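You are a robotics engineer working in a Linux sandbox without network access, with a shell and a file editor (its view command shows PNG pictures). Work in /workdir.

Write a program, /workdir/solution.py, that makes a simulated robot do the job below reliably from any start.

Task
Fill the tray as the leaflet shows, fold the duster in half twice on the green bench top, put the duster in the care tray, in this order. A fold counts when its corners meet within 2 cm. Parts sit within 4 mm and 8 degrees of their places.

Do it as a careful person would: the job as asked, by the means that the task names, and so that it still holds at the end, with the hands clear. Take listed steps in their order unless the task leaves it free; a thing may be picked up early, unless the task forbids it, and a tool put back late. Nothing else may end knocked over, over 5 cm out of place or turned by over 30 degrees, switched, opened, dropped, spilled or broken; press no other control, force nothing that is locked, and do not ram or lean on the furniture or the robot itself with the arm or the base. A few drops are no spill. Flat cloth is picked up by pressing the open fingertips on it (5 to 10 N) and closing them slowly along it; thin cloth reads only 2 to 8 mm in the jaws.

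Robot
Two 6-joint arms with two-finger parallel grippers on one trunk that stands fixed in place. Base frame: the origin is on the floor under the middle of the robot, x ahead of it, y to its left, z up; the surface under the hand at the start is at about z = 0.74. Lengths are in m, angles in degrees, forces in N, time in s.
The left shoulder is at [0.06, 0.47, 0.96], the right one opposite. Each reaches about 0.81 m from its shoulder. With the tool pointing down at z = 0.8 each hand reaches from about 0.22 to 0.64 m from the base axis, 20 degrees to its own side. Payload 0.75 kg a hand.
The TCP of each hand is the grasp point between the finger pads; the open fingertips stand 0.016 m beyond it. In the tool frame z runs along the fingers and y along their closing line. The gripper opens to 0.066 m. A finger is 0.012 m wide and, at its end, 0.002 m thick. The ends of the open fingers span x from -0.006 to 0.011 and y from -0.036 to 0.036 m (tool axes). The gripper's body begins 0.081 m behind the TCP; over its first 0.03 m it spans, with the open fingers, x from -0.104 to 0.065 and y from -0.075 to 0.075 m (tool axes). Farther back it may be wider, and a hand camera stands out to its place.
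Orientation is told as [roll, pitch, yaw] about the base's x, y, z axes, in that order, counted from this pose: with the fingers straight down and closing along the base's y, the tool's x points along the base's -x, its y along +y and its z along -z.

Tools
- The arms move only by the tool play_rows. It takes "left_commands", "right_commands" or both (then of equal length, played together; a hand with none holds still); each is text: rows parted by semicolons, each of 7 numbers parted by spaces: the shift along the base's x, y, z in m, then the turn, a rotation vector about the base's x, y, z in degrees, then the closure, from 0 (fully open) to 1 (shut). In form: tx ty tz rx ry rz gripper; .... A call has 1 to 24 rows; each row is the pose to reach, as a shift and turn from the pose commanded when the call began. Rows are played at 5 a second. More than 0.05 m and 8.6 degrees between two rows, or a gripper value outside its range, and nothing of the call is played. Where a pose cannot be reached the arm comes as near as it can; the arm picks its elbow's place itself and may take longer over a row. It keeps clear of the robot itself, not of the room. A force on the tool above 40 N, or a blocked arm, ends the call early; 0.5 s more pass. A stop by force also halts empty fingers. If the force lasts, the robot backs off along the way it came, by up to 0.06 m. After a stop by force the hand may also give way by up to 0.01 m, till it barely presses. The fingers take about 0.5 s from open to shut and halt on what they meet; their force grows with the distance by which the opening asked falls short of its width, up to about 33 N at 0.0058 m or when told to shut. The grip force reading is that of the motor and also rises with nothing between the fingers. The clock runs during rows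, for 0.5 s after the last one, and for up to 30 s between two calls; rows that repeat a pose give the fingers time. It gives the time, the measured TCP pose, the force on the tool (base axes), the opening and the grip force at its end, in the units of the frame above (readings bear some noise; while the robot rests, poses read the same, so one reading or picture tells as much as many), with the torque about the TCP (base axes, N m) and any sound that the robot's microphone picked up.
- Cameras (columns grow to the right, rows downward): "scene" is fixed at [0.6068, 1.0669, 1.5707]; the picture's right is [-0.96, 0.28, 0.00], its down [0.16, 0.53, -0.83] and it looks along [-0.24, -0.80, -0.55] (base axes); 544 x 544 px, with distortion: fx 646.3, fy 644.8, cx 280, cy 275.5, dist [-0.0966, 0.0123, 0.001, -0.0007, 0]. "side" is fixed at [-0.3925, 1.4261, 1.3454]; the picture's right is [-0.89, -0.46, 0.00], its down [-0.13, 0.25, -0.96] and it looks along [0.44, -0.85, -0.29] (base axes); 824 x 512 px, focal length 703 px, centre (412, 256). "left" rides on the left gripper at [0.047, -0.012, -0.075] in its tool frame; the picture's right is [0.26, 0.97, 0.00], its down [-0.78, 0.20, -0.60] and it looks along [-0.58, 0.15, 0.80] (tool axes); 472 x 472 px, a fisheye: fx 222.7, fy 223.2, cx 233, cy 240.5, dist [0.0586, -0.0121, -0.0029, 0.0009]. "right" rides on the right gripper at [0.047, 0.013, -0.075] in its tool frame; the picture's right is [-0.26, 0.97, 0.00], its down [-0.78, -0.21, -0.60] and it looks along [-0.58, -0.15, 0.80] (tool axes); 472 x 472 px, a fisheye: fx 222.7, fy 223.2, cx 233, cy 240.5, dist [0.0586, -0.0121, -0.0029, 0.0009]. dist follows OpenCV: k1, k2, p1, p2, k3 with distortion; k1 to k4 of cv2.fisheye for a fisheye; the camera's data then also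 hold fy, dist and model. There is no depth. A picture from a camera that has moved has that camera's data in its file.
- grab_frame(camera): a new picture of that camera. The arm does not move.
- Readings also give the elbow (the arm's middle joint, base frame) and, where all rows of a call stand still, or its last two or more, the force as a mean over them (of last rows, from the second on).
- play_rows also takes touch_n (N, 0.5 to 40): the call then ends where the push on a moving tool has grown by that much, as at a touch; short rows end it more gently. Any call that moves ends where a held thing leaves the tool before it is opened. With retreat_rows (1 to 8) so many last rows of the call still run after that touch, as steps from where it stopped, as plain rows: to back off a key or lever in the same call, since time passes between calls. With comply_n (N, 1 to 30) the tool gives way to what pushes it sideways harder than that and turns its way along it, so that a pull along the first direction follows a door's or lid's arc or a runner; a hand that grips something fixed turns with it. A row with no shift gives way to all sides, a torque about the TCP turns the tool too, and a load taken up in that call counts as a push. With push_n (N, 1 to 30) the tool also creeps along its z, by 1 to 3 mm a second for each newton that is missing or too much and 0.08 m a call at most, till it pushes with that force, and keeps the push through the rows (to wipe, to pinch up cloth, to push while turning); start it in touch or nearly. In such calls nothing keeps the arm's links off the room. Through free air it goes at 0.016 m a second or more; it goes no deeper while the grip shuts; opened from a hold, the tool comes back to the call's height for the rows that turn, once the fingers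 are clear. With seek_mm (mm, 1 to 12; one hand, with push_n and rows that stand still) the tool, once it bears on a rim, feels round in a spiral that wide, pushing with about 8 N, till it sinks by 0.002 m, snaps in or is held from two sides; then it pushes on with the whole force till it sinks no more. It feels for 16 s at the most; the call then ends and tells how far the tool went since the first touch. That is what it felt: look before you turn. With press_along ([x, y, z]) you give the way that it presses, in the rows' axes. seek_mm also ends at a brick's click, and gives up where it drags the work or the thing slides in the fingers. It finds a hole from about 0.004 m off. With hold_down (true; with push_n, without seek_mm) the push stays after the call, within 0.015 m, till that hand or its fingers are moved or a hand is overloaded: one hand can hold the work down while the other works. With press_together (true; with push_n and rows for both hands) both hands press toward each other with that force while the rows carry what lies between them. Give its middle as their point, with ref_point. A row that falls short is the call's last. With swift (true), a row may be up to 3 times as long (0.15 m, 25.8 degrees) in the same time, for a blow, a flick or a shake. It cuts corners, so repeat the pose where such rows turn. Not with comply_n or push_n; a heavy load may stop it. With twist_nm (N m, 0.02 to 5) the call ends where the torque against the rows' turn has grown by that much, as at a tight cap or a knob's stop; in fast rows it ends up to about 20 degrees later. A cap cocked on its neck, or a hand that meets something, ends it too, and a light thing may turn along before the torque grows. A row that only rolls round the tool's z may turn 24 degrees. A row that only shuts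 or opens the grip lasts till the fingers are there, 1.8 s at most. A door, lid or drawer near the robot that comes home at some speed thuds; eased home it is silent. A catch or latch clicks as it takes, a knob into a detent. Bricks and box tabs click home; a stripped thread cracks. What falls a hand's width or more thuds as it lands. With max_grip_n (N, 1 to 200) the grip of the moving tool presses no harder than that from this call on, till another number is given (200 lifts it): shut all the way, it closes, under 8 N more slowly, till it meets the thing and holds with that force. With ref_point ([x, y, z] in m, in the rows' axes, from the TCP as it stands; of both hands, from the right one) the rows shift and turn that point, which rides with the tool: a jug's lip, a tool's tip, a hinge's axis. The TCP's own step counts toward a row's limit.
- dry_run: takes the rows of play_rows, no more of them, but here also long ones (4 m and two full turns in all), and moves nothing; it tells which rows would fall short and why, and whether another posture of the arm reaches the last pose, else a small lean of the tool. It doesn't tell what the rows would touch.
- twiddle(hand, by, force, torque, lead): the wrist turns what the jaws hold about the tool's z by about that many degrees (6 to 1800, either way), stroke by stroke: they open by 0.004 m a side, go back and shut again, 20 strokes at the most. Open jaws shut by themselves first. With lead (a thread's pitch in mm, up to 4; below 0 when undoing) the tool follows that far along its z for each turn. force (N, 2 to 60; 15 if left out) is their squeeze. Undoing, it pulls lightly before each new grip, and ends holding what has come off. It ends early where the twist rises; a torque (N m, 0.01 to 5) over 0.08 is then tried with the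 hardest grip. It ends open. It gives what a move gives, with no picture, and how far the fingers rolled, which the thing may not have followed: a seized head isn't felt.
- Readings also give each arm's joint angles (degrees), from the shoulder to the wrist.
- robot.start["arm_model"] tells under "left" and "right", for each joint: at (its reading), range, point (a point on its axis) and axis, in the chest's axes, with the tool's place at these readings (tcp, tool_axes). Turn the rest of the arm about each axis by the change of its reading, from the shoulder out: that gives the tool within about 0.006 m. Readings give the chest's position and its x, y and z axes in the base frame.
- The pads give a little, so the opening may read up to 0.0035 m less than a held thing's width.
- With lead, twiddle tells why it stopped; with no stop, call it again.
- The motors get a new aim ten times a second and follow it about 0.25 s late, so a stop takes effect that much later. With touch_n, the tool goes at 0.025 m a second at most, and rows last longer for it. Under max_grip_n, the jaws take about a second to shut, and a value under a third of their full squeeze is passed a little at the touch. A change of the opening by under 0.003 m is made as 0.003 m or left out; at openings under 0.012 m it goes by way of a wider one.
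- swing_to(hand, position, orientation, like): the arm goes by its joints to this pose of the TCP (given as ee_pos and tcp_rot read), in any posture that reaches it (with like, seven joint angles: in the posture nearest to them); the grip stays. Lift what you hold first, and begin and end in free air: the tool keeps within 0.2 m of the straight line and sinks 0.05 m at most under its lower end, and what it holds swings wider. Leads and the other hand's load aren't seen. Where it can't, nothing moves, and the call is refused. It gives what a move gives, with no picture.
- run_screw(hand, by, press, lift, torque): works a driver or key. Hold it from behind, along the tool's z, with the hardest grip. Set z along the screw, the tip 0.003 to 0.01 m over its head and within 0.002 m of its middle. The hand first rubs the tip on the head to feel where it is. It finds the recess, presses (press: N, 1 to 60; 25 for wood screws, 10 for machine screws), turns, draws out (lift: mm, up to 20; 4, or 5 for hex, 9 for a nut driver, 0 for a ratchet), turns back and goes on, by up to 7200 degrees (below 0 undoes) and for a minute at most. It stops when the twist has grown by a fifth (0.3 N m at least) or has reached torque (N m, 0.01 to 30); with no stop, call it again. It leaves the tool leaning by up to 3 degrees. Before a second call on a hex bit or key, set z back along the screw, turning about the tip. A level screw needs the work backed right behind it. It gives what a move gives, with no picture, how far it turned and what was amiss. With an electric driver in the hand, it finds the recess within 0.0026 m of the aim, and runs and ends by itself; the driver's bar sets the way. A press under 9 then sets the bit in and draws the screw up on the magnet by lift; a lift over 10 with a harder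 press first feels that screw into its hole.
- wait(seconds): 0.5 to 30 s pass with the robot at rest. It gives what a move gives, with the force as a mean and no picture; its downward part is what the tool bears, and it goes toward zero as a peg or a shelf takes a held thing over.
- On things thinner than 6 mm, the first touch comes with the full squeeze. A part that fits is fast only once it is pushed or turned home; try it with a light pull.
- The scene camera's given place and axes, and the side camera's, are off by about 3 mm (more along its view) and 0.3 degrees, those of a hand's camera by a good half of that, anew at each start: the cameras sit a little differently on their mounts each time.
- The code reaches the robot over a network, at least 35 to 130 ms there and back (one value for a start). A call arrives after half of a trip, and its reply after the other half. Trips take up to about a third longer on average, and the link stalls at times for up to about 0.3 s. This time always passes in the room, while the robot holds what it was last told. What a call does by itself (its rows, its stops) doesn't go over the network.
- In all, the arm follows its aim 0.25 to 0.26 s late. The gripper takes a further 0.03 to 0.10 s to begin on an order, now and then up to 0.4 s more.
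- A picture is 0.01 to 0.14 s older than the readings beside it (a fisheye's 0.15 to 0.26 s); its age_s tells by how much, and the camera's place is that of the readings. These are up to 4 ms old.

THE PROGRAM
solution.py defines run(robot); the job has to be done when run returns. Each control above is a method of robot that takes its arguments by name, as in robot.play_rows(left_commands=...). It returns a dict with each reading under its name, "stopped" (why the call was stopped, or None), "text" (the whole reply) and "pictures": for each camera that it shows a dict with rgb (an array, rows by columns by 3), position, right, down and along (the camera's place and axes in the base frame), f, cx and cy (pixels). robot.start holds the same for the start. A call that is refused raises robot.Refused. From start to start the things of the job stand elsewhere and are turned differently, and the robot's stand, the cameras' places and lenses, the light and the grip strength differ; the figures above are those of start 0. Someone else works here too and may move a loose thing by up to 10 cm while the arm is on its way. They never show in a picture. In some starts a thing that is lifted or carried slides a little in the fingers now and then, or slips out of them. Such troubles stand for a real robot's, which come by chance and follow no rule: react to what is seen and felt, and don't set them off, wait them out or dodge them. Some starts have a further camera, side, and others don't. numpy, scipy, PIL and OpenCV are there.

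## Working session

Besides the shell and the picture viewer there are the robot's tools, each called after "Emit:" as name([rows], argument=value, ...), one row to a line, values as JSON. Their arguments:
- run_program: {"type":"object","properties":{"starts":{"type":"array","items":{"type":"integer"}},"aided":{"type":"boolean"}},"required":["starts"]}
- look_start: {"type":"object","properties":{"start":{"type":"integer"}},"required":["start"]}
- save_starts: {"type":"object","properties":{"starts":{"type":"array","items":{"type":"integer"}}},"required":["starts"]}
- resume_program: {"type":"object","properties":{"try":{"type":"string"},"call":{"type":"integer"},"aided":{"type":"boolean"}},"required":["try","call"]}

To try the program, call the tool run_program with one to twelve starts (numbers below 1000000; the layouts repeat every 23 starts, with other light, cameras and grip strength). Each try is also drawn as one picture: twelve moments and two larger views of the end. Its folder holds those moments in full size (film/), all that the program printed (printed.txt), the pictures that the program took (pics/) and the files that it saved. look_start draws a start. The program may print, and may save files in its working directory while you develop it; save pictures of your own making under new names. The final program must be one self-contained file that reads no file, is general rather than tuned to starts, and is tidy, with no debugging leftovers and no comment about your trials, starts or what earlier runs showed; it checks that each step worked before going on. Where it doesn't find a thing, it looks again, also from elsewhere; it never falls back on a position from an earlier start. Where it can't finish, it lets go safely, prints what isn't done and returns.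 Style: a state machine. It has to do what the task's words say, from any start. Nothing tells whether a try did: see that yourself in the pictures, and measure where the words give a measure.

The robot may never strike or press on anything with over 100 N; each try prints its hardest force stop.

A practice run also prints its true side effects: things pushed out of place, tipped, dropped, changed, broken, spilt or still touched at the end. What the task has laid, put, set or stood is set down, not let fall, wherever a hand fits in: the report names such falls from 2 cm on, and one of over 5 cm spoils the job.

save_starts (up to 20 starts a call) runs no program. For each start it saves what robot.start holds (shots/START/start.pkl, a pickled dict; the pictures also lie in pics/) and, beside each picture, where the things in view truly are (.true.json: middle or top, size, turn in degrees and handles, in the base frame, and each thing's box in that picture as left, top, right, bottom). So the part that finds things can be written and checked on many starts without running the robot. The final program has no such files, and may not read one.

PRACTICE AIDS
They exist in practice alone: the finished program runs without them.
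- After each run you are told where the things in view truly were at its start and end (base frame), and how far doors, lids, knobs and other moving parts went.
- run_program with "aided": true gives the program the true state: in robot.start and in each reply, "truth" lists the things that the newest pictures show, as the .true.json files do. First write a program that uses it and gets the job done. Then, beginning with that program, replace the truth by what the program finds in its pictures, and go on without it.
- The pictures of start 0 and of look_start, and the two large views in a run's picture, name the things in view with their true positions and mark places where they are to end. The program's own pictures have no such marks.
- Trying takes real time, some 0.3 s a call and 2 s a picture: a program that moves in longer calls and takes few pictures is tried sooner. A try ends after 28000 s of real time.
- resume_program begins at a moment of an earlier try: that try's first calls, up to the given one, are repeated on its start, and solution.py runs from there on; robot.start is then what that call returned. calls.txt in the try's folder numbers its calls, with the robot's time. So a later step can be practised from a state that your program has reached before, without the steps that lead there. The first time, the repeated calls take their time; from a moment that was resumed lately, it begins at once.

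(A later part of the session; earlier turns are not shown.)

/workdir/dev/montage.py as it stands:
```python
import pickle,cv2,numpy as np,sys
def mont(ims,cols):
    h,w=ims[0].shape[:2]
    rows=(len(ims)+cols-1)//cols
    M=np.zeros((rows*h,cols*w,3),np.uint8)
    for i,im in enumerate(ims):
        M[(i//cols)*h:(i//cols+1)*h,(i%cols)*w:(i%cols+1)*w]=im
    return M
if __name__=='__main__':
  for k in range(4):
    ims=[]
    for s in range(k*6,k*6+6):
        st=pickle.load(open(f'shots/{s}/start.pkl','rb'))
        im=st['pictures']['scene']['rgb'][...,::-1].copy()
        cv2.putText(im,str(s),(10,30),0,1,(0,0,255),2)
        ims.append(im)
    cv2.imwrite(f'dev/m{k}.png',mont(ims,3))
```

View /workdir/dev/a.png

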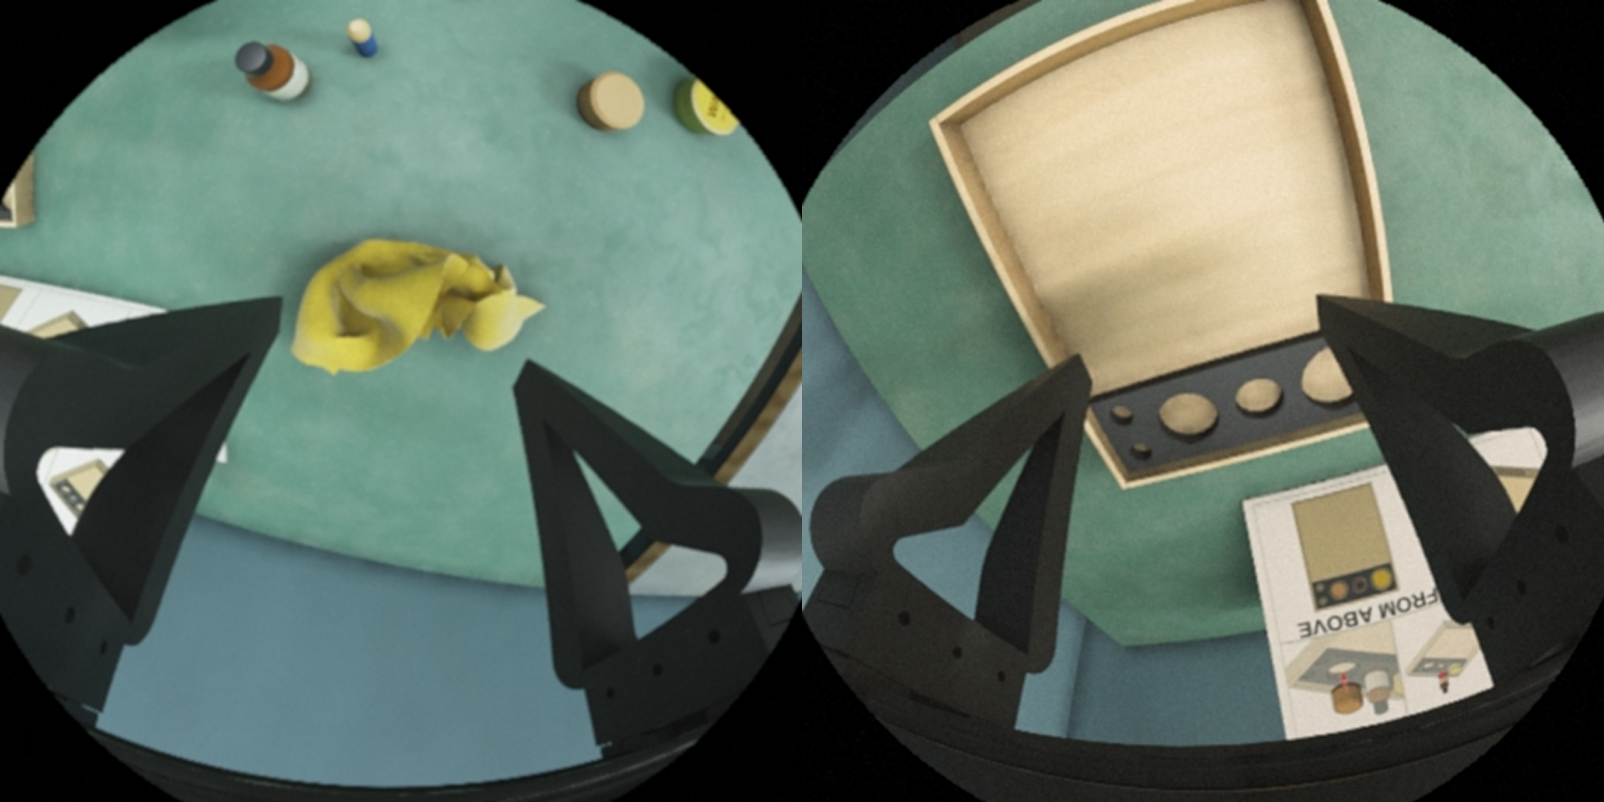

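```bash
cd /workdir; python3 - <<'E'
import pickle,numpy as np
from scipy.spatial.transform import Rotation as Rot
np.set_printoptions(precision=3,suppress=True,linewidth=200)
R0=np.diag([-1.,1,-1])
for s in range(40):
    st=pickle.load(open(f'shots/{s}/start.pkl','rb'))
    out=[]
    for h in ('left','right'):
        p=st['pictures'][h]
        R=Rot.from_euler('xyz',st[h+'_tcp_rot'],degrees=True).as_matrix()@R0
        out.append(f"{R.T@(p['position']-st[h+'_ee_pos'])} {R.T@p['along']} {p['rgb'].shape[:2]} {p['f']} {p.get('model')}")
    sc=st['pictures']['scene']
    print(s,out[0],'|',out[1][:45],'|',sc['rgb'].shape[:2],sc['f'],sc.get('model'),'side' in st['pictures'] and st['pictures']['side']['position'], st['arm_model']['left']['point'][1], st['left_gripper_width'])
E
```

```text
0 [ 0.047 -0.012 -0.075] [-0.576  0.151  0.803] (472, 472) 222.7 fisheye | [ 0.047  0.012 -0.075] [-0.576 -0.155  0.803] | (544, 544) 646.3 radial [-0.393  1.426  1.345] [0.06, 0.47, 0.0] 0.066
1 [ 0.047 -0.012 -0.074] [-0.576  0.154  0.803] (472, 472) 222.7 fisheye | [ 0.048  0.013 -0.075] [-0.576 -0.152  0.803] | (544, 544) 487.2 radial [0.048 0.898 1.141] [0.06, 0.47, 0.0] 0.066
2 [ 0.047 -0.013 -0.075] [-0.575  0.154  0.803] (472, 472) 222.7 fisheye | [ 0.048  0.013 -0.075] [-0.576 -0.151  0.803] | (544, 544) 459.0 radial [0.341 0.874 1.044] [0.06, 0.47, 0.0] 0.0659
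3 [ 0.047 -0.012 -0.075] [-0.576  0.153  0.803] (472, 472) 222.7 fisheye | [ 0.047  0.012 -0.075] [-0.576 -0.152  0.803] | (544, 544) 412.6 radial [-0.252  0.588  1.375] [0.06, 0.47, 0.0] 0.0661
4 [ 0.047 -0.013 -0.075] [-0.577  0.152  0.802] (472, 472) 222.7 fisheye | [ 0.048  0.013 -0.075] [-0.576 -0.153  0.803] | (544, 544) 443.0 radial [ 0.071 -0.295  2.15 ] [0.06, 0.47, 0.0] 0.0659
5 [ 0.047 -0.013 -0.075] [-0.577  0.152  0.802] (472, 472) 222.7 fisheye | [ 0.047  0.013 -0.076] [-0.577 -0.153  0.803] | (544, 544) 461.6 radial [0.543 0.902 1.177] [0.06, 0.47, 0.0] 0.0661
6 [ 0.047 -0.013 -0.075] [-0.578  0.152  0.802] (472, 472) 222.7 fisheye | [ 0.047  0.013 -0.076] [-0.577 -0.153  0.803] | (544, 544) 406.8 radial [0.041 0.849 1.104] [0.06, 0.47, 0.0] 0.066
7 [ 0.047 -0.013 -0.075] [-0.575  0.154  0.804] (472, 472) 222.7 fisheye | [ 0.047  0.013 -0.076] [-0.575 -0.153  0.803] | (544, 544) 608.0 radial [0.067 0.92  1.177] [0.06, 0.47, 0.0] 0.066
8 [ 0.047 -0.013 -0.075] [-0.577  0.154  0.802] (472, 472) 222.7 fisheye | [ 0.047  0.013 -0.076] [-0.578 -0.152  0.802] | (544, 544) 417.5 radial [0.057 0.863 1.142] [0.06, 0.47, 0.0] 0.0661
9 [ 0.048 -0.012 -0.075] [-0.577  0.153  0.802] (472, 472) 222.7 fisheye | [ 0.046  0.012 -0.076] [-0.577 -0.152  0.802] | (544, 544) 390.9 radial [-0.176  0.548  1.303] [0.06, 0.47, 0.0] 0.0661
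10 [ 0.047 -0.013 -0.075] [-0.577  0.153  0.803] (472, 472) 222.7 fisheye | [ 0.048  0.013 -0.076] [-0.576 -0.152  0.803] | (544, 544) 501.3 radial [-0.206  0.548  1.07 ] [0.06, 0.47, 0.0] 0.066
11 [ 0.048 -0.013 -0.075] [-0.578  0.152  0.801] (472, 472) 222.7 fisheye | [ 0.046  0.012 -0.076] [-0.578 -0.153  0.801] | (544, 544) 442.7 radial [-0.408  0.362  1.294] [0.06, 0.47, 0.0] 0.0659
12 [ 0.047 -0.012 -0.075] [-0.577  0.151  0.803] (472, 472) 222.7 fisheye | [ 0.048  0.012 -0.076] [-0.577 -0.153  0.803] | (544, 544) 422.5 radial [0.068 0.848 1.188] [0.06, 0.47, 0.0] 0.0659
13 [ 0.047 -0.013 -0.075] [-0.577  0.153  0.802] (472, 472) 222.7 fisheye | [ 0.047  0.013 -0.075] [-0.578 -0.151  0.802] | (544, 544) 484.6 radial [0.004 0.754 1.188] [0.06, 0.47, 0.0] 0.066
14 [ 0.047 -0.013 -0.075] [-0.576  0.152  0.803] (472, 472) 222.7 fisheye | [ 0.047  0.013 -0.075] [-0.576 -0.154  0.803] | (544, 544) 474.5 radial [-0.309  0.493  1.241] [0.06, 0.47, 0.0] 0.0659
15 [ 0.047 -0.012 -0.075] [-0.576  0.154  0.803] (472, 472) 222.7 fisheye | [ 0.047  0.012 -0.075] [-0.576 -0.152  0.803] | (544, 544) 674.3 radial [0.297 0.989 1.157] [0.06, 0.47, 0.0] 0.0659
16 [ 0.047 -0.012 -0.075] [-0.577  0.154  0.802] (472, 472) 222.7 fisheye | [ 0.047  0.012 -0.075] [-0.577 -0.152  0.802] | (544, 544) 543.6 radial [-0.029  0.782  1.187] [0.06, 0.47, 0.0] 0.066
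17 [ 0.048 -0.013 -0.075] [-0.576  0.152  0.803] (472, 472) 222.7 fisheye | [ 0.046  0.013 -0.075] [-0.575 -0.153  0.803] | (544, 544) 422.0 radial [0.065 0.789 1.154] [0.06, 0.47, 0.0] 0.066
18 [ 0.047 -0.013 -0.075] [-0.577  0.154  0.802] (472, 472) 222.7 fisheye | [ 0.048  0.013 -0.076] [-0.577 -0.151  0.803] | (544, 544) 579.2 radial [-0.095  1.285  1.34 ] [0.06, 0.47, 0.0] 0.066
19 [ 0.048 -0.012 -0.075] [-0.577  0.152  0.803] (472, 472) 222.7 fisheye | [ 0.047  0.012 -0.076] [-0.577 -0.153  0.802] | (544, 544) 417.6 radial [0.065 0.796 1.223] [0.06, 0.47, 0.0] 0.066
20 [ 0.047 -0.012 -0.075] [-0.575  0.155  0.803] (472, 472) 222.7 fisheye | [ 0.046  0.013 -0.076] [-0.576 -0.15   0.804] | (544, 544) 674.3 radial [0.222 0.99  1.159] [0.06, 0.47, 0.0] 0.0659
21 [ 0.046 -0.012 -0.074] [-0.577  0.154  0.802] (472, 472) 222.7 fisheye | [ 0.048  0.013 -0.075] [-0.577 -0.151  0.803] | (544, 544) 443.2 radial [0.699 0.833 1.156] [0.06, 0.47, 0.0] 0.066
22 [ 0.047 -0.013 -0.075] [-0.577  0.153  0.802] (472, 472) 222.7 fisheye | [ 0.048  0.013 -0.076] [-0.577 -0.153  0.802] | (544, 544) 461.5 radial [0.029 0.853 1.26 ] [0.06, 0.47, 0.0] 0.066
23 [ 0.047 -0.012 -0.075] [-0.577  0.153  0.803] (472, 472) 222.7 fisheye | [ 0.047  0.012 -0.076] [-0.577 -0.153  0.802] | (544, 544) 402.5 radial [0.122 0.851 1.162] [0.06, 0.47, 0.0] 0.0659
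24 [ 0.047 -0.013 -0.075] [-0.577  0.153  0.803] (472, 472) 222.7 fisheye | [ 0.047  0.013 -0.076] [-0.576 -0.154  0.803] | (544, 544) 476.8 radial [ 0.225 -0.127  1.843] [0.06, 0.47, 0.0] 0.066
25 [ 0.047 -0.013 -0.075] [-0.576  0.152  0.803] (472, 472) 222.7 fisheye | [ 0.048  0.013 -0.076] [-0.576 -0.152  0.803] | (544, 544) 578.3 radial [0.247 0.832 1.186] [0.06, 0.47, 0.0] 0.0659
26 [ 0.047 -0.012 -0.075] [-0.579  0.152  0.801] (472, 472) 222.7 fisheye | [ 0.046  0.012 -0.076] [-0.578 -0.153  0.802] | (544, 544) 385.5 radial [-0.001  0.805  1.286] [0.06, 0.47, 0.0] 0.0659
27 [ 0.046 -0.013 -0.075] [-0.576  0.151  0.803] (472, 472) 222.7 fisheye | [ 0.048  0.012 -0.076] [-0.576 -0.154  0.802] | (544, 544) 491.1 radial [0.718 0.822 1.27 ] [0.06, 0.47, 0.0] 0.0659
28 [ 0.047 -0.013 -0.075] [-0.577  0.15   0.803] (472, 472) 222.7 fisheye | [ 0.047  0.013 -0.075] [-0.576 -0.155  0.802] | (544, 544) 674.3 radial [0.049 0.878 1.175] [0.06, 0.47, 0.0] 0.066
29 [ 0.048 -0.013 -0.075] [-0.578  0.153  0.802] (472, 472) 222.7 fisheye | [ 0.046  0.012 -0.076] [-0.578 -0.153  0.802] | (544, 544) 408.3 radial [0.04  0.86  1.045] [0.06, 0.47, 0.0] 0.0659
30 [ 0.047 -0.012 -0.075] [-0.577  0.153  0.802] (472, 472) 222.7 fisheye | [ 0.048  0.012 -0.076] [-0.577 -0.153  0.802] | (544, 544) 480.8 radial [-0.079  1.226  1.272] [0.06, 0.47, 0.0] 0.066
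31 [ 0.048 -0.013 -0.075] [-0.577  0.154  0.802] (472, 472) 222.7 fisheye | [ 0.046  0.012 -0.076] [-0.577 -0.152  0.803] | (544, 544) 417.7 radial [-0.183  1.125  1.247] [0.06, 0.47, 0.0] 0.066
32 [ 0.048 -0.012 -0.075] [-0.576  0.152  0.803] (472, 472) 222.7 fisheye | [ 0.047  0.012 -0.075] [-0.575 -0.154  0.803] | (544, 544) 437.7 radial [0.056 0.716 1.161] [0.06, 0.47, 0.0] 0.066
33 [ 0.047 -0.012 -0.075] [-0.577  0.154  0.802] (472, 472) 222.7 fisheye | [ 0.048  0.012 -0.075] [-0.576 -0.152  0.803] | (544, 544) 525.9 radial [0.295 0.744 1.049] [0.06, 0.47, 0.0] 0.066
34 [ 0.047 -0.013 -0.075] [-0.576  0.154  0.803] (472, 472) 222.7 fisheye | [ 0.046  0.013 -0.075] [-0.577 -0.152  0.802] | (544, 544) 444.4 radial [0.134 0.826 1.237] [0.06, 0.47, 0.0] 0.066
35 [ 0.047 -0.012 -0.075] [-0.577  0.153  0.802] (472, 472) 222.7 fisheye | [ 0.048  0.012 -0.076] [-0.576 -0.153  0.803] | (544, 544) 420.0 radial [-0.036  0.81   1.171] [0.06, 0.47, 0.0] 0.0659
36 [ 0.047 -0.012 -0.075] [-0.577  0.152  0.802] (472, 472) 222.7 fisheye | [ 0.047  0.012 -0.075] [-0.577 -0.154  0.802] | (544, 544) 483.1 radial [0.229 0.847 1.079] [0.06, 0.47, 0.0] 0.0659
37 [ 0.047 -0.013 -0.075] [-0.578  0.153  0.802] (472, 472) 222.7 fisheye | [ 0.048  0.014 -0.076] [-0.578 -0.153  0.801] | (544, 544) 674.3 radial [0.017 1.161 1.188] [0.06, 0.47, 0.0] 0.0659
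38 [ 0.048 -0.012 -0.075] [-0.575  0.152  0.804] (472, 472) 222.7 fisheye | [ 0.046  0.012 -0.076] [-0.576 -0.153  0.803] | (544, 544) 674.3 radial [0.248 1.328 1.232] [0.06, 0.47, 0.0] 0.066
39 [ 0.047 -0.013 -0.074] [-0.579  0.152  0.801] (472, 472) 222.7 fisheye | [ 0.047  0.013 -0.076] [-0.578 -0.154  0.801] | (544, 544) 441.6 radial [0.206 0.898 1.104] [0.06, 0.47, 0.0] 0.0659
```

```bash
cd /workdir; cat > dev/base.py <<'E'
import numpy as np, cv2, pickle, time
from scipy.spatial.transform import Rotation as Rot
np.set_printoptions(precision=4,suppress=True,linewidth=200)
DOWN=np.diag([-1.,1,-1])
def rv(v): return Rot.from_rotvec(v,degrees=True).as_matrix()
def from_rpy(a): return Rot.from_euler('xyz',a,degrees=True).as_matrix()@DOWN
def to_rpy(R): return Rot.from_matrix(R@DOWN).as_euler('xyz',degrees=True)
def logR(R): return Rot.from_matrix(R).as_rotvec(degrees=True)
def tool(yaw=0,lean=0,lean_dir=0):
    d=np.radians(lean_dir)
    return rv(lean*np.array([np.sin(d),-np.cos(d),0]))@rv([0,0,yaw])@DOWN
class Cam:
    def __init__(s,p):
        s.rgb=p.get('rgb'); s.pos=np.array(p['position'],float)
        R=np.array([p['right'],p['down'],p['along']],float).T
        u,_,vt=np.linalg.svd(R); s.R=u@vt
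        s.f=np.array([p['f'],p.get('fy',p['f'])]); s.c=np.array([p['cx'],p['cy']])
        s.dist=np.array(p.get('dist',np.zeros(5)),float); s.fish=p.get('model')=='fisheye'
    def project(s,P):
        q=(np.asarray(P,float)-s.pos)@s.R
        return s.pix(q)
    def pix(s,q):
        x,y,z=q[...,0],q[...,1],q[...,2]; k=s.dist
        if s.fish:
            r=np.hypot(x,y)+1e-12; t=np.arctan2(r,z); t2=t*t
            g=t*(1+t2*(k[0]+t2*(k[1]+t2*(k[2]+t2*k[3]))))/r
            return np.stack([x*g,y*g],-1)*s.f+s.c
        x=x/z;y=y/z;r2=x*x+y*y;g=1+r2*(k[0]+r2*(k[1]+r2*k[4]))
        return np.stack([x*g+2*k[2]*x*y+k[3]*(r2+2*x*x),y*g+k[2]*(r2+2*y*y)+2*k[3]*x*y],-1)*s.f+s.c
    def dirs(s,uv):
        uv=np.asarray(uv,float); m=(uv-s.c)/s.f; k=s.dist
        if s.fish:
            d=np.linalg.norm(m,axis=-1)+1e-12; t=d.copy()
            for _ in range(8):
                t2=t*t; t=d/(1+t2*(k[0]+t2*(k[1]+t2*(k[2]+t2*k[3]))))
            return np.concatenate([m*(np.sin(t)/d)[...,None],np.cos(t)[...,None]],-1)
        n=cv2.undistortPoints(m.reshape(-1,1,2),np.eye(3),k).reshape(m.shape)
        q=np.concatenate([n,np.ones(n.shape[:-1]+(1,))],-1)
        return q/np.linalg.norm(q,axis=-1,keepdims=True)
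    def rays(s,uv): return s.dirs(uv)@s.R.T
    def ground(s,uv,z):
        d=s.rays(uv); return s.pos+d*((z-s.pos[2])/d[...,2])[...,None]
    def top(s,x0,x1,y0,y1,z=0.74,res=0.001,img=None):
        # image up = +x, left = +y
        X,Y=np.meshgrid(np.arange(x1,x0,-res),np.arange(y1,y0,-res),indexing='ij')
        uv=s.project(np.stack([X,Y,np.full_like(X,z)],-1)).astype(np.float32)
        return cv2.remap(s.rgb if img is None else img,uv[...,0],uv[...,1],cv2.INTER_CUBIC)
class Bot:
    def __init__(s,robot):
        s.r=robot; s.st=dict(robot.start); s.grip={'left':0.,'right':0.}; s.log=[]; s.truth=robot.start.get('truth')
        for h in s.grip:
            s.grip[h]=0. if s.st[h+'_gripper_width']>0.06 else 1.
    def call(s,name,**kw):
        r=getattr(s.r,name)(**kw)
        s.st.update({k:v for k,v in r.items() if k not in('pictures',)})
        if 'truth' in r: s.truth=r['truth']
        s.log.append((name,kw,r))
        return r
    def save(s,n='log.pkl'): pickle.dump((s.r.start,s.log),open(n,'wb'))
    def pos(s,h): return np.array(s.st[h+'_ee_pos'])
    def rot(s,h): return from_rpy(s.st[h+'_tcp_rot'])
    def width(s,h): return s.st[h+'_gripper_width']
    def force(s,h): return np.array(s.st[h+'_ft_force'])
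    def thing(s,n): return [t for t in s.truth if t['name']==n]
    def shot(s,c):
        r=s.call('grab_frame',camera=c); p=r['pictures'][c]
        r['readings']={k:v for k,v in s.st.items() if k not in ('pictures','truth','text')}
        return Cam(p)
    def move(s,step=0.04,turn=8,hold=0,rel=False,**kw):
        """left/right: list of (pos,R,grip); None keeps."""
        paths={h:kw.pop(h) for h in ('left','right') if h in kw}
        n=len(next(iter(paths.values())))
        cur={h:(s.pos(h),s.rot(h),s.grip[h]) for h in paths}; org=dict(cur)
        rows={h:[] for h in paths}
        for i in range(n):
            nxt={h:tuple(c if v is None else v for c,v in zip(cur[h],tuple(paths[h][i])+(None,)*3)) for h in paths}
            k=max(max(np.linalg.norm(np.array(nxt[h][0])-cur[h][0])/step,np.linalg.norm(logR(nxt[h][1]@cur[h][1].T))/turn) for h in paths)
            k=max(1,int(np.ceil(k)))
            for h in paths:
                a,b=cur[h],nxt[h]; w=logR(b[1]@a[1].T)
                for j in range(1,k+1):
                    t=j/k; rows[h].append((a[0]+t*(np.array(b[0])-a[0]),rv(t*w)@a[1],a[2]+t*(b[2]-a[2])))
                cur[h]=(np.array(b[0],float),b[1],b[2])
        for h in paths: rows[h]+=[rows[h][-1]]*hold
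        N=len(rows[h])
        for i in range(0,N,24):
            cmd={}
            for h in paths:
                ch=rows[h][i:i+24]
                cmd[h+'_commands']=';'.join(' '.join(f'{x:.5f}' for x in [*(p-org[h][0]),*logR(R@org[h][1].T),min(1,max(0,g))]) for p,R,g in ch)
                org[h]=ch[-1]; s.grip[h]=ch[-1][2]
            r=s.call('play_rows',**cmd,**kw)
            if r['stopped']: break
        return r
    def go(s,h,p=None,R=None,g=None,**kw): return s.move(**{h:[(p,R,g)]},**kw)
    def by(s,h,d,**kw): return s.go(h,s.pos(h)+d,**kw)
def load(run):
    import glob
    return pickle.load(open(glob.glob(f'/workdir/runs/{run}*/log.pkl')[0],'rb'))
def mont(ims,cols):
    h=max(i.shape[0] for i in ims);w=max(i.shape[1] for i in ims)
    rows=(len(ims)+cols-1)//cols
    M=np.zeros((rows*h,cols*w,3),np.uint8)
    for i,im in enumerate(ims):
        if im.ndim==2: im=np.dstack([im]*3)
        M[(i//cols)*h:(i//cols)*h+im.shape[0],(i%cols)*w:(i%cols)*w+im.shape[1]]=im
    return M
def wr(im,n='a'): cv2.imwrite(f'/workdir/dev/{n}.png',np.ascontiguousarray(im[...,::-1]) if im.ndim==3 else im)
E
cat > dev/exp_cal.py <<'E'
from base import *
def run(robot):
    b=Bot(robot)
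    rng=np.random.default_rng(1)
    tray=[t for t in b.truth if t['name']=='care tray'][0]['top']
    by=tray[1]+0.325
    def sweep(h,pts):
        sh=np.array([0.06,0.47 if h=='left' else -0.47,0.96])
        for p in pts:
            p=np.array(p)
            az=np.degrees(np.arctan2(p[1]-sh[1],p[0]-sh[0]))
            R=tool(az*0.5+rng.uniform(-40,40),rng.uniform(-20,10),az+rng.uniform(-30,30))
            l=0
            while np.linalg.norm(p-0.2*R[:,2]-sh)>0.59:
                R=tool(0,3,az)@DOWN@R
            b.go(h,p,R,hold=2)
            b.shot(h)
    b.go('right',[0.3,-0.4,1.0],tool(0))
    sweep('left',[[rng.uniform(.33,.52),rng.uniform(.05,.4),rng.uniform(.87,1.0)] for i in range(22)])
    b.go('left',[0.25,0.6,1.05],tool(0))
    sweep('right',[[rng.uniform(.35,.52),rng.uniform(tray[1]-.1,tray[1]+.1),rng.uniform(.85,.98)] for i in range(11)]+[[rng.uniform(.3,.45),rng.uniform(-.15,.1),rng.uniform(.88,.98)] for i in range(11)])
    b.shot('scene')
    b.save()
E
cat > dev/use.sh <<'E'
#!/bin/sh
printf "import sys\nsys.path.insert(0,'/workdir/dev')\nfrom $1 import run\n" > /workdir/solution.py
E
chmod +x dev/use.sh; dev/use.sh exp_cal
```

```text
(no output)
```

Emit:
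run_program(starts=[0,3,10], aided=true)

```text
start 0: the program ran to its end; ended at 104 s after 91 calls; force stops 0; side effects: none; picture: runs/004_start0/film.png
truly, at the start (base frame, m): wax tin middle [0.338, 0.373, 0.755], turned -179.0 degrees; oil bottle middle [0.436, 0.051, 0.782], turned -117.0 degrees; cork sanding block middle [0.385, 0.289, 0.757], turned -34.0 degrees; filler stick middle [0.327, 0.159, 0.766], turned 64.0 degrees; filler stick middle [0.399, 0.103, 0.766], turned 143.0 degrees; duster middle [0.587, 0.19, 0.762], its own corners [[0.561, 0.305, 0.745], [0.565, 0.2, 0.741], [0.689, 0.135, 0.741], [0.544, 0.22, 0.779]], 20% lying open; green bench top top [0.608, -0.05, 0.74], turned -90.0 degrees; care tray top [0.391, -0.375, 0.744], turned -90.0 degrees; care tray middle [0.428, -0.375, 0.755], turned -90.0 degrees; leaflet middle [0.753, -0.193, 0.873], turned -91.0 degrees
truly, at the end (base frame, m): wax tin middle [0.338, 0.373, 0.755], turned -179.0 degrees; oil bottle middle [0.436, 0.051, 0.782], turned -117.0 degrees; cork sanding block middle [0.385, 0.289, 0.757], turned -34.0 degrees; filler stick middle [0.327, 0.159, 0.766], turned 64.0 degrees; filler stick middle [0.399, 0.103, 0.766], turned 143.0 degrees; duster middle [0.587, 0.19, 0.762], its own corners [[0.561, 0.305, 0.745], [0.565, 0.2, 0.741], [0.689, 0.135, 0.741], [0.544, 0.22, 0.779]], 20% lying open; green bench top top [0.608, -0.05, 0.74], turned -90.0 degrees; care tray top [0.391, -0.375, 0.744], turned -90.0 degrees; care tray middle [0.428, -0.375, 0.755], turned -90.0 degrees; leaflet middle [0.753, -0.193, 0.873], turned -91.0 degrees

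start 3: the program ran to its end; ended at 104 s after 91 calls; force stops 0; side effects: none; picture: runs/004_start3/film.png
truly, at the start (base frame, m): wax tin middle [0.296, 0.396, 0.755], turned 66.0 degrees; oil bottle middle [0.49, 0.39, 0.782], turned -102.0 degrees; cork sanding block middle [0.368, 0.135, 0.757], turned -20.0 degrees; filler stick middle [0.406, 0.189, 0.766], turned 169.0 degrees; filler stick middle [0.396, 0.076, 0.766], turned 174.0 degrees; duster middle [0.544, 0.205, 0.757], its own corners [[0.521, 0.317, 0.741], [0.547, 0.227, 0.74], [0.617, 0.09, 0.741], [0.493, 0.219, 0.773]], 20% lying open; green bench top top [0.608, -0.05, 0.74], turned -90.0 degrees; care tray top [0.391, -0.375, 0.744], turned -90.0 degrees
truly, at the end (base frame, m): wax tin middle [0.296, 0.396, 0.755], turned 66.0 degrees; oil bottle middle [0.49, 0.39, 0.782], turned -102.0 degrees; cork sanding block middle [0.368, 0.135, 0.757], turned -20.0 degrees; filler stick middle [0.406, 0.189, 0.766], turned 169.0 degrees; filler stick middle [0.396, 0.076, 0.766], turned 174.0 degrees; duster middle [0.544, 0.205, 0.757], its own corners [[0.521, 0.317, 0.741], [0.547, 0.227, 0.74], [0.617, 0.09, 0.741], [0.493, 0.219, 0.773]], 20% lying open; green bench top top [0.608, -0.05, 0.74], turned -90.0 degrees; care tray top [0.391, -0.375, 0.744], turned -90.0 degrees; care tray middle [0.428, -0.375, 0.755], turned -90.0 degrees; leaflet middle [0.731, -0.292, 0.873], turned -88.0 degrees

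start 10: the program ran to its end; ended at 104 s after 91 calls; force stops 0; side effects: none; picture: runs/004_start10/film.png
truly, at the start (base frame, m): wax tin middle [0.371, 0.091, 0.755], turned -61.0 degrees; oil bottle middle [0.335, 0.246, 0.782], turned -76.0 degrees; cork sanding block middle [0.303, -0.046, 0.757], turned 8.0 degrees; filler stick middle [0.286, 0.073, 0.766], turned -95.0 degrees; filler stick middle [0.372, -0.122, 0.766], turned 59.0 degrees; duster middle [0.511, 0.062, 0.759], its own corners [[0.486, 0.175, 0.741], [0.495, 0.079, 0.741], [0.598, -0.04, 0.741], [0.467, 0.081, 0.766]], 19% lying open; green bench top top [0.608, -0.25, 0.74], turned -90.0 degrees; care tray top [0.391, -0.575, 0.744], turned -90.0 degrees; care tray middle [0.428, -0.575, 0.755], turned -90.0 degrees
truly, at the end (base frame, m): wax tin middle [0.371, 0.091, 0.755], turned -61.0 degrees; oil bottle middle [0.335, 0.246, 0.782], turned -76.0 degrees; cork sanding block middle [0.303, -0.046, 0.757], turned 8.0 degrees; filler stick middle [0.286, 0.073, 0.766], turned -95.0 degrees; filler stick middle [0.372, -0.122, 0.766], turned 59.0 degrees; duster middle [0.511, 0.062, 0.759], its own corners [[0.486, 0.175, 0.741], [0.495, 0.079, 0.741], [0.598, -0.04, 0.741], [0.467, 0.081, 0.766]], 19% lying open; green bench top top [0.608, -0.25, 0.74], turned -90.0 degrees; care tray top [0.391, -0.575, 0.744], turned -90.0 degrees
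```

```bash
ls /workdir/runs; ls -la --time-style=full-iso /workdir/runs/*/log.pkl /workdir/runs/*/solution.py
```

```text
003_start0
004_start0
004_start10
004_start3
-rw-r--r-- 1 agent agent     1659 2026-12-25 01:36:41.954479990 +0000 /workdir/runs/003_start0/solution.py
-rw-r--r-- 1 agent agent 34080131 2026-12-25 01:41:54.583800616 +0000 /workdir/runs/004_start0/log.pkl
-rw-r--r-- 1 agent agent       69 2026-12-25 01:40:00.371850483 +0000 /workdir/runs/004_start0/solution.py
-rw-r--r-- 1 agent agent 34074629 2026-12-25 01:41:53.915800592 +0000 /workdir/runs/004_start10/log.pkl
-rw-r--r-- 1 agent agent       69 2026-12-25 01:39:59.408579080 +0000 /workdir/runs/004_start10/solution.py
-rw-r--r-- 1 agent agent 34077640 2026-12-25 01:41:58.187800748 +0000 /workdir/runs/004_start3/log.pkl
-rw-r--r-- 1 agent agent       69 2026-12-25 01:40:02.131589778 +0000 /workdir/runs/004_start3/solution.py
```

```bash
cd /workdir/dev; df -h /workdir | tail -1; python3 - <<'E'
from base import *
st,log=load('004_start3')
shots=[r for n,k,r in log if n=='grab_frame']
ims=[]
for r in shots[0:22:4]:
    c=Cam(r['pictures']['left'])
    im=c.top(0.2,0.7,0.0,0.5)
    for t in st['truth']:
        if 'foot_top_z' in t and t['size'][0]<0.1:
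            P=np.array([*t['centre'][:2],t['foot_top_z'][1]])
            g=c.ground(c.project(P),0.74)
            cv2.drawMarker(im,(int((0.5-g[1])*1000),int((0.7-g[0])*1000)),(255,0,0),0,10)
    ims.append(im)
wr(mont(ims,3))
E
```

```text
/dev/vda        252G  1.8G   80G   3% /
```

View /workdir/dev/a.png

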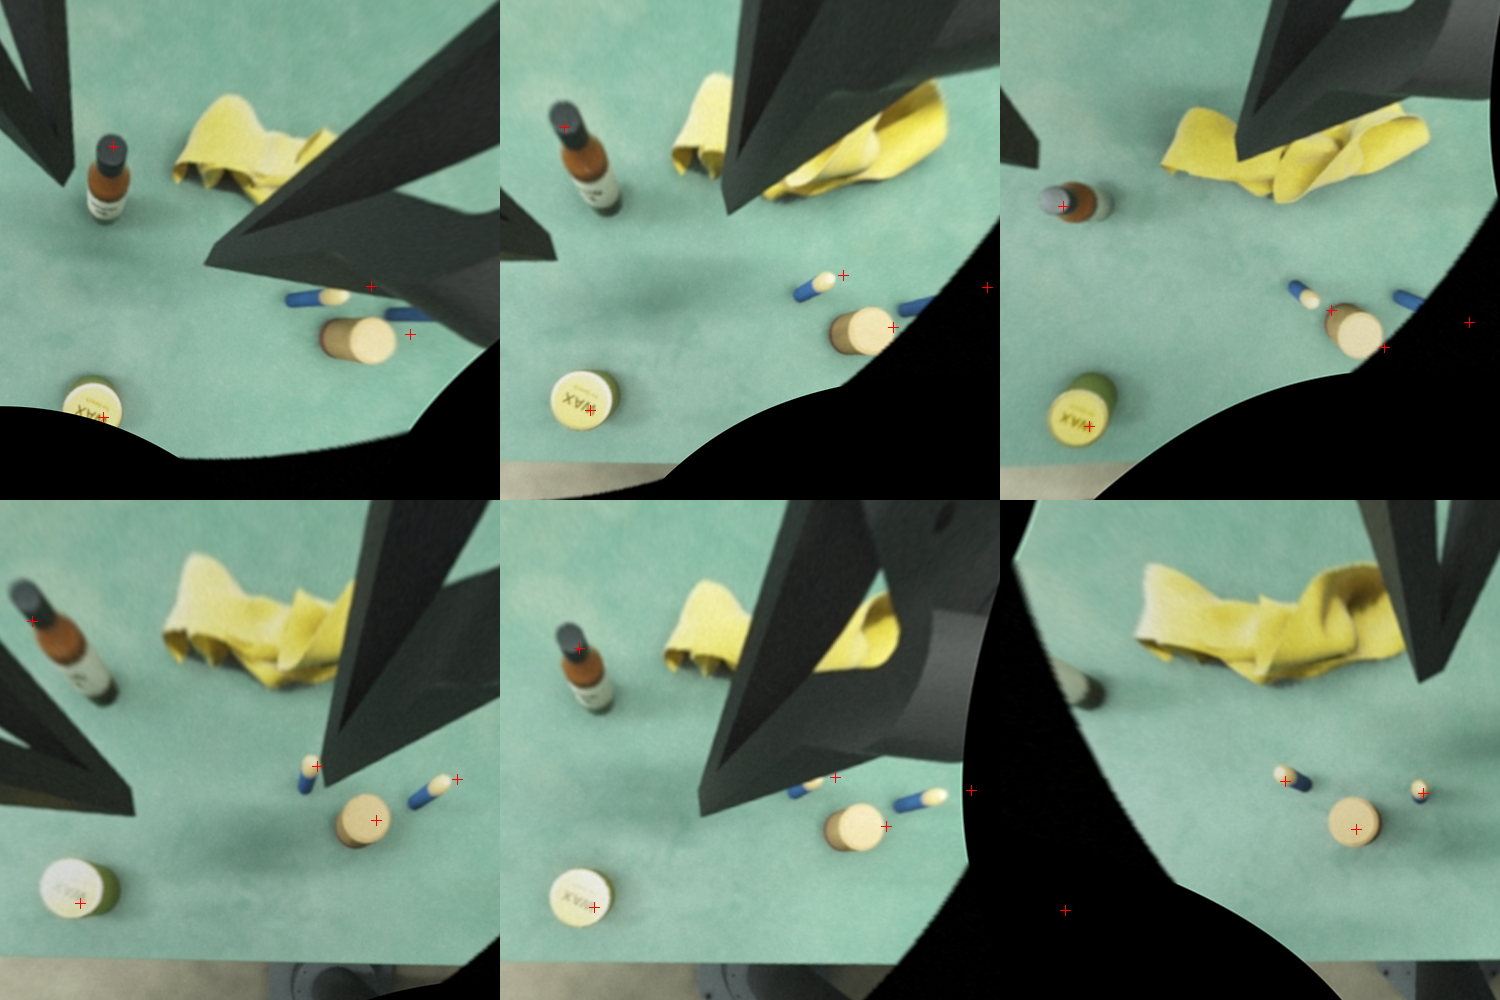

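```bash
cd /workdir/dev; python3 - <<'E'
from base import *
ims=[]
for run in ('004_start3','004_start0'):
  st,log=load(run)
  shots=[r for n,k,r in log if n=='grab_frame']
  for r in shots[4:16:4]:
    c=Cam(r['pictures']['left'])
    im=c.top(0.2,0.7,0.0,0.5).astype(np.float32)
    g=np.log(im.sum(2)+10)
    hp=cv2.GaussianBlur(g,(0,0),1.5)-cv2.GaussianBlur(g,(0,0),8)
    ims.append(np.clip(128+hp*4000,0,255).astype(np.uint8))
wr(mont(ims,3))
E
```

```text
(no output)
```

View /workdir/dev/a.png

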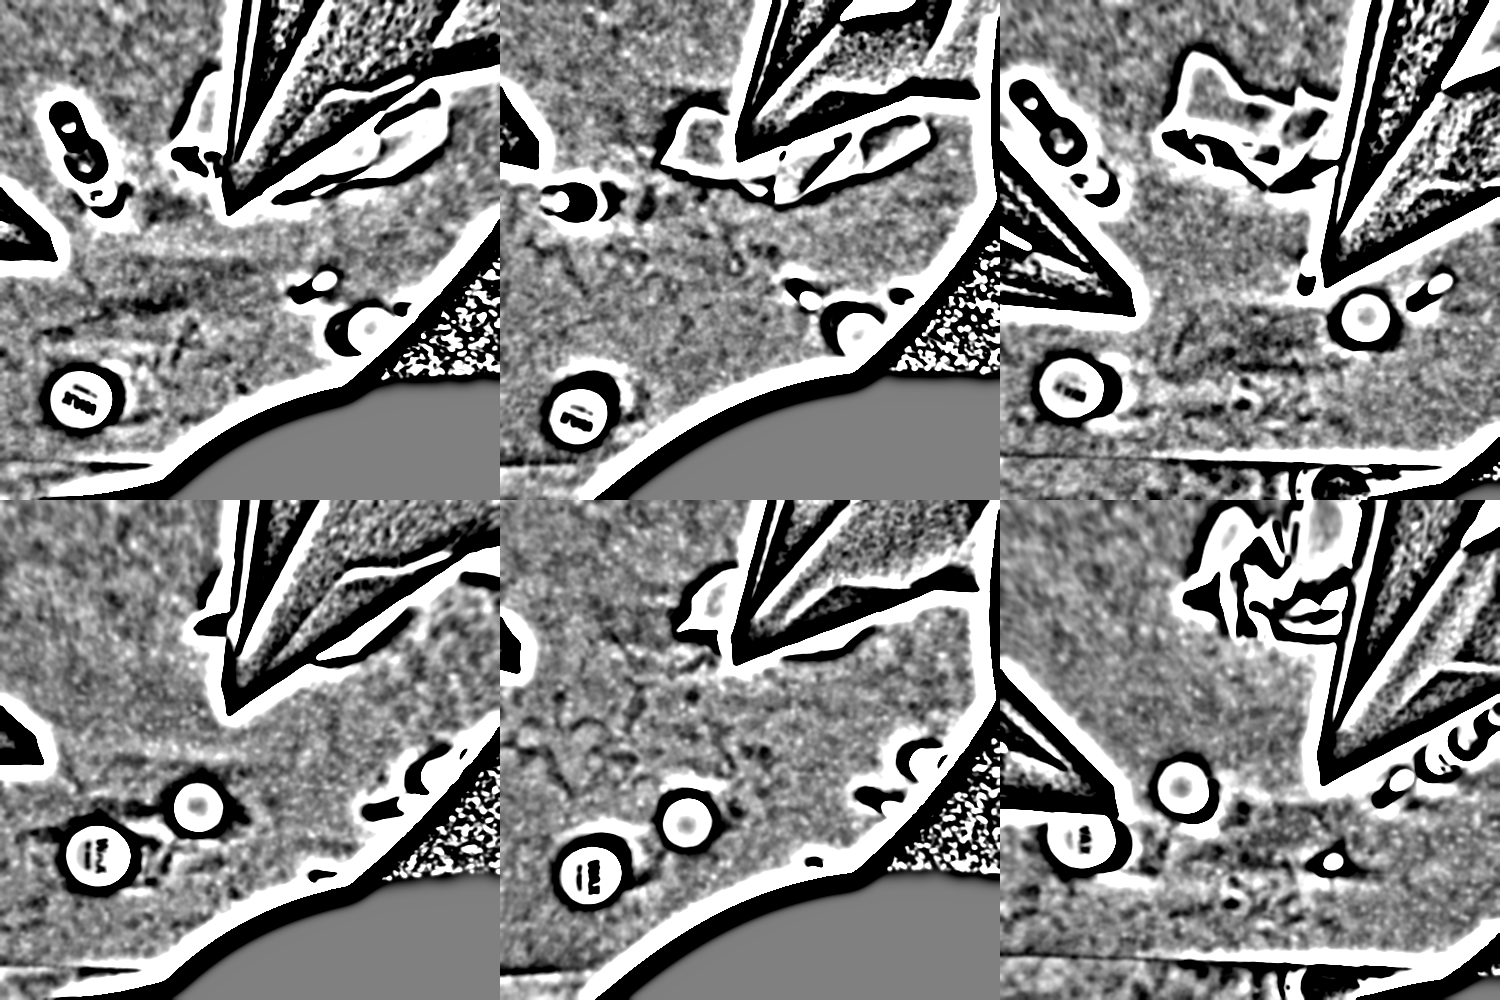

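```bash
cd /workdir/dev; python3 - <<'E'
from base import *
def look(c,P,size=0.12,n=300):
    z=P-c.pos; d=np.linalg.norm(z); z/=d
    x=np.cross(z,[0,0,1.]); x/=np.linalg.norm(x); y=np.cross(z,x)
    a=(np.arange(n)-n/2)*size/n
    Q=P+a[None,:,None]*x+a[:,None,None]*y
    uv=c.project(Q).astype(np.float32)
    return cv2.remap(c.rgb,uv[...,0],uv[...,1],cv2.INTER_CUBIC)
ims=[]
for name in ('wax tin','oil bottle','cork sanding block','filler stick'):
  cand=[]
  for run in ('004_start3','004_start0','004_start10'):
    st,log=load(run)
    for n,k,r in log:
        if n!='grab_frame' or k['camera']=='scene': continue
        c=Cam(r['pictures'][k['camera']])
        for t in st['truth']:
            if t['name']==name:
                P=np.array(t['centre']); uv=c.project(P)
                if 60<uv[1]<200 and 90<uv[0]<380: cand.append((np.linalg.norm(P-c.pos),look(c,P)))
  cand.sort(key=lambda x:x[0]); ims+=[c[1] for c in cand[:5]]
wr(mont(ims,5))
st,log=load('004_start0')
shots=[r for n,k,r in log if n=='grab_frame']
wr(mont([r['pictures']['right']['rgb'] for r in shots[22:34]],4),'b')
E
```

```text
(no output)
```

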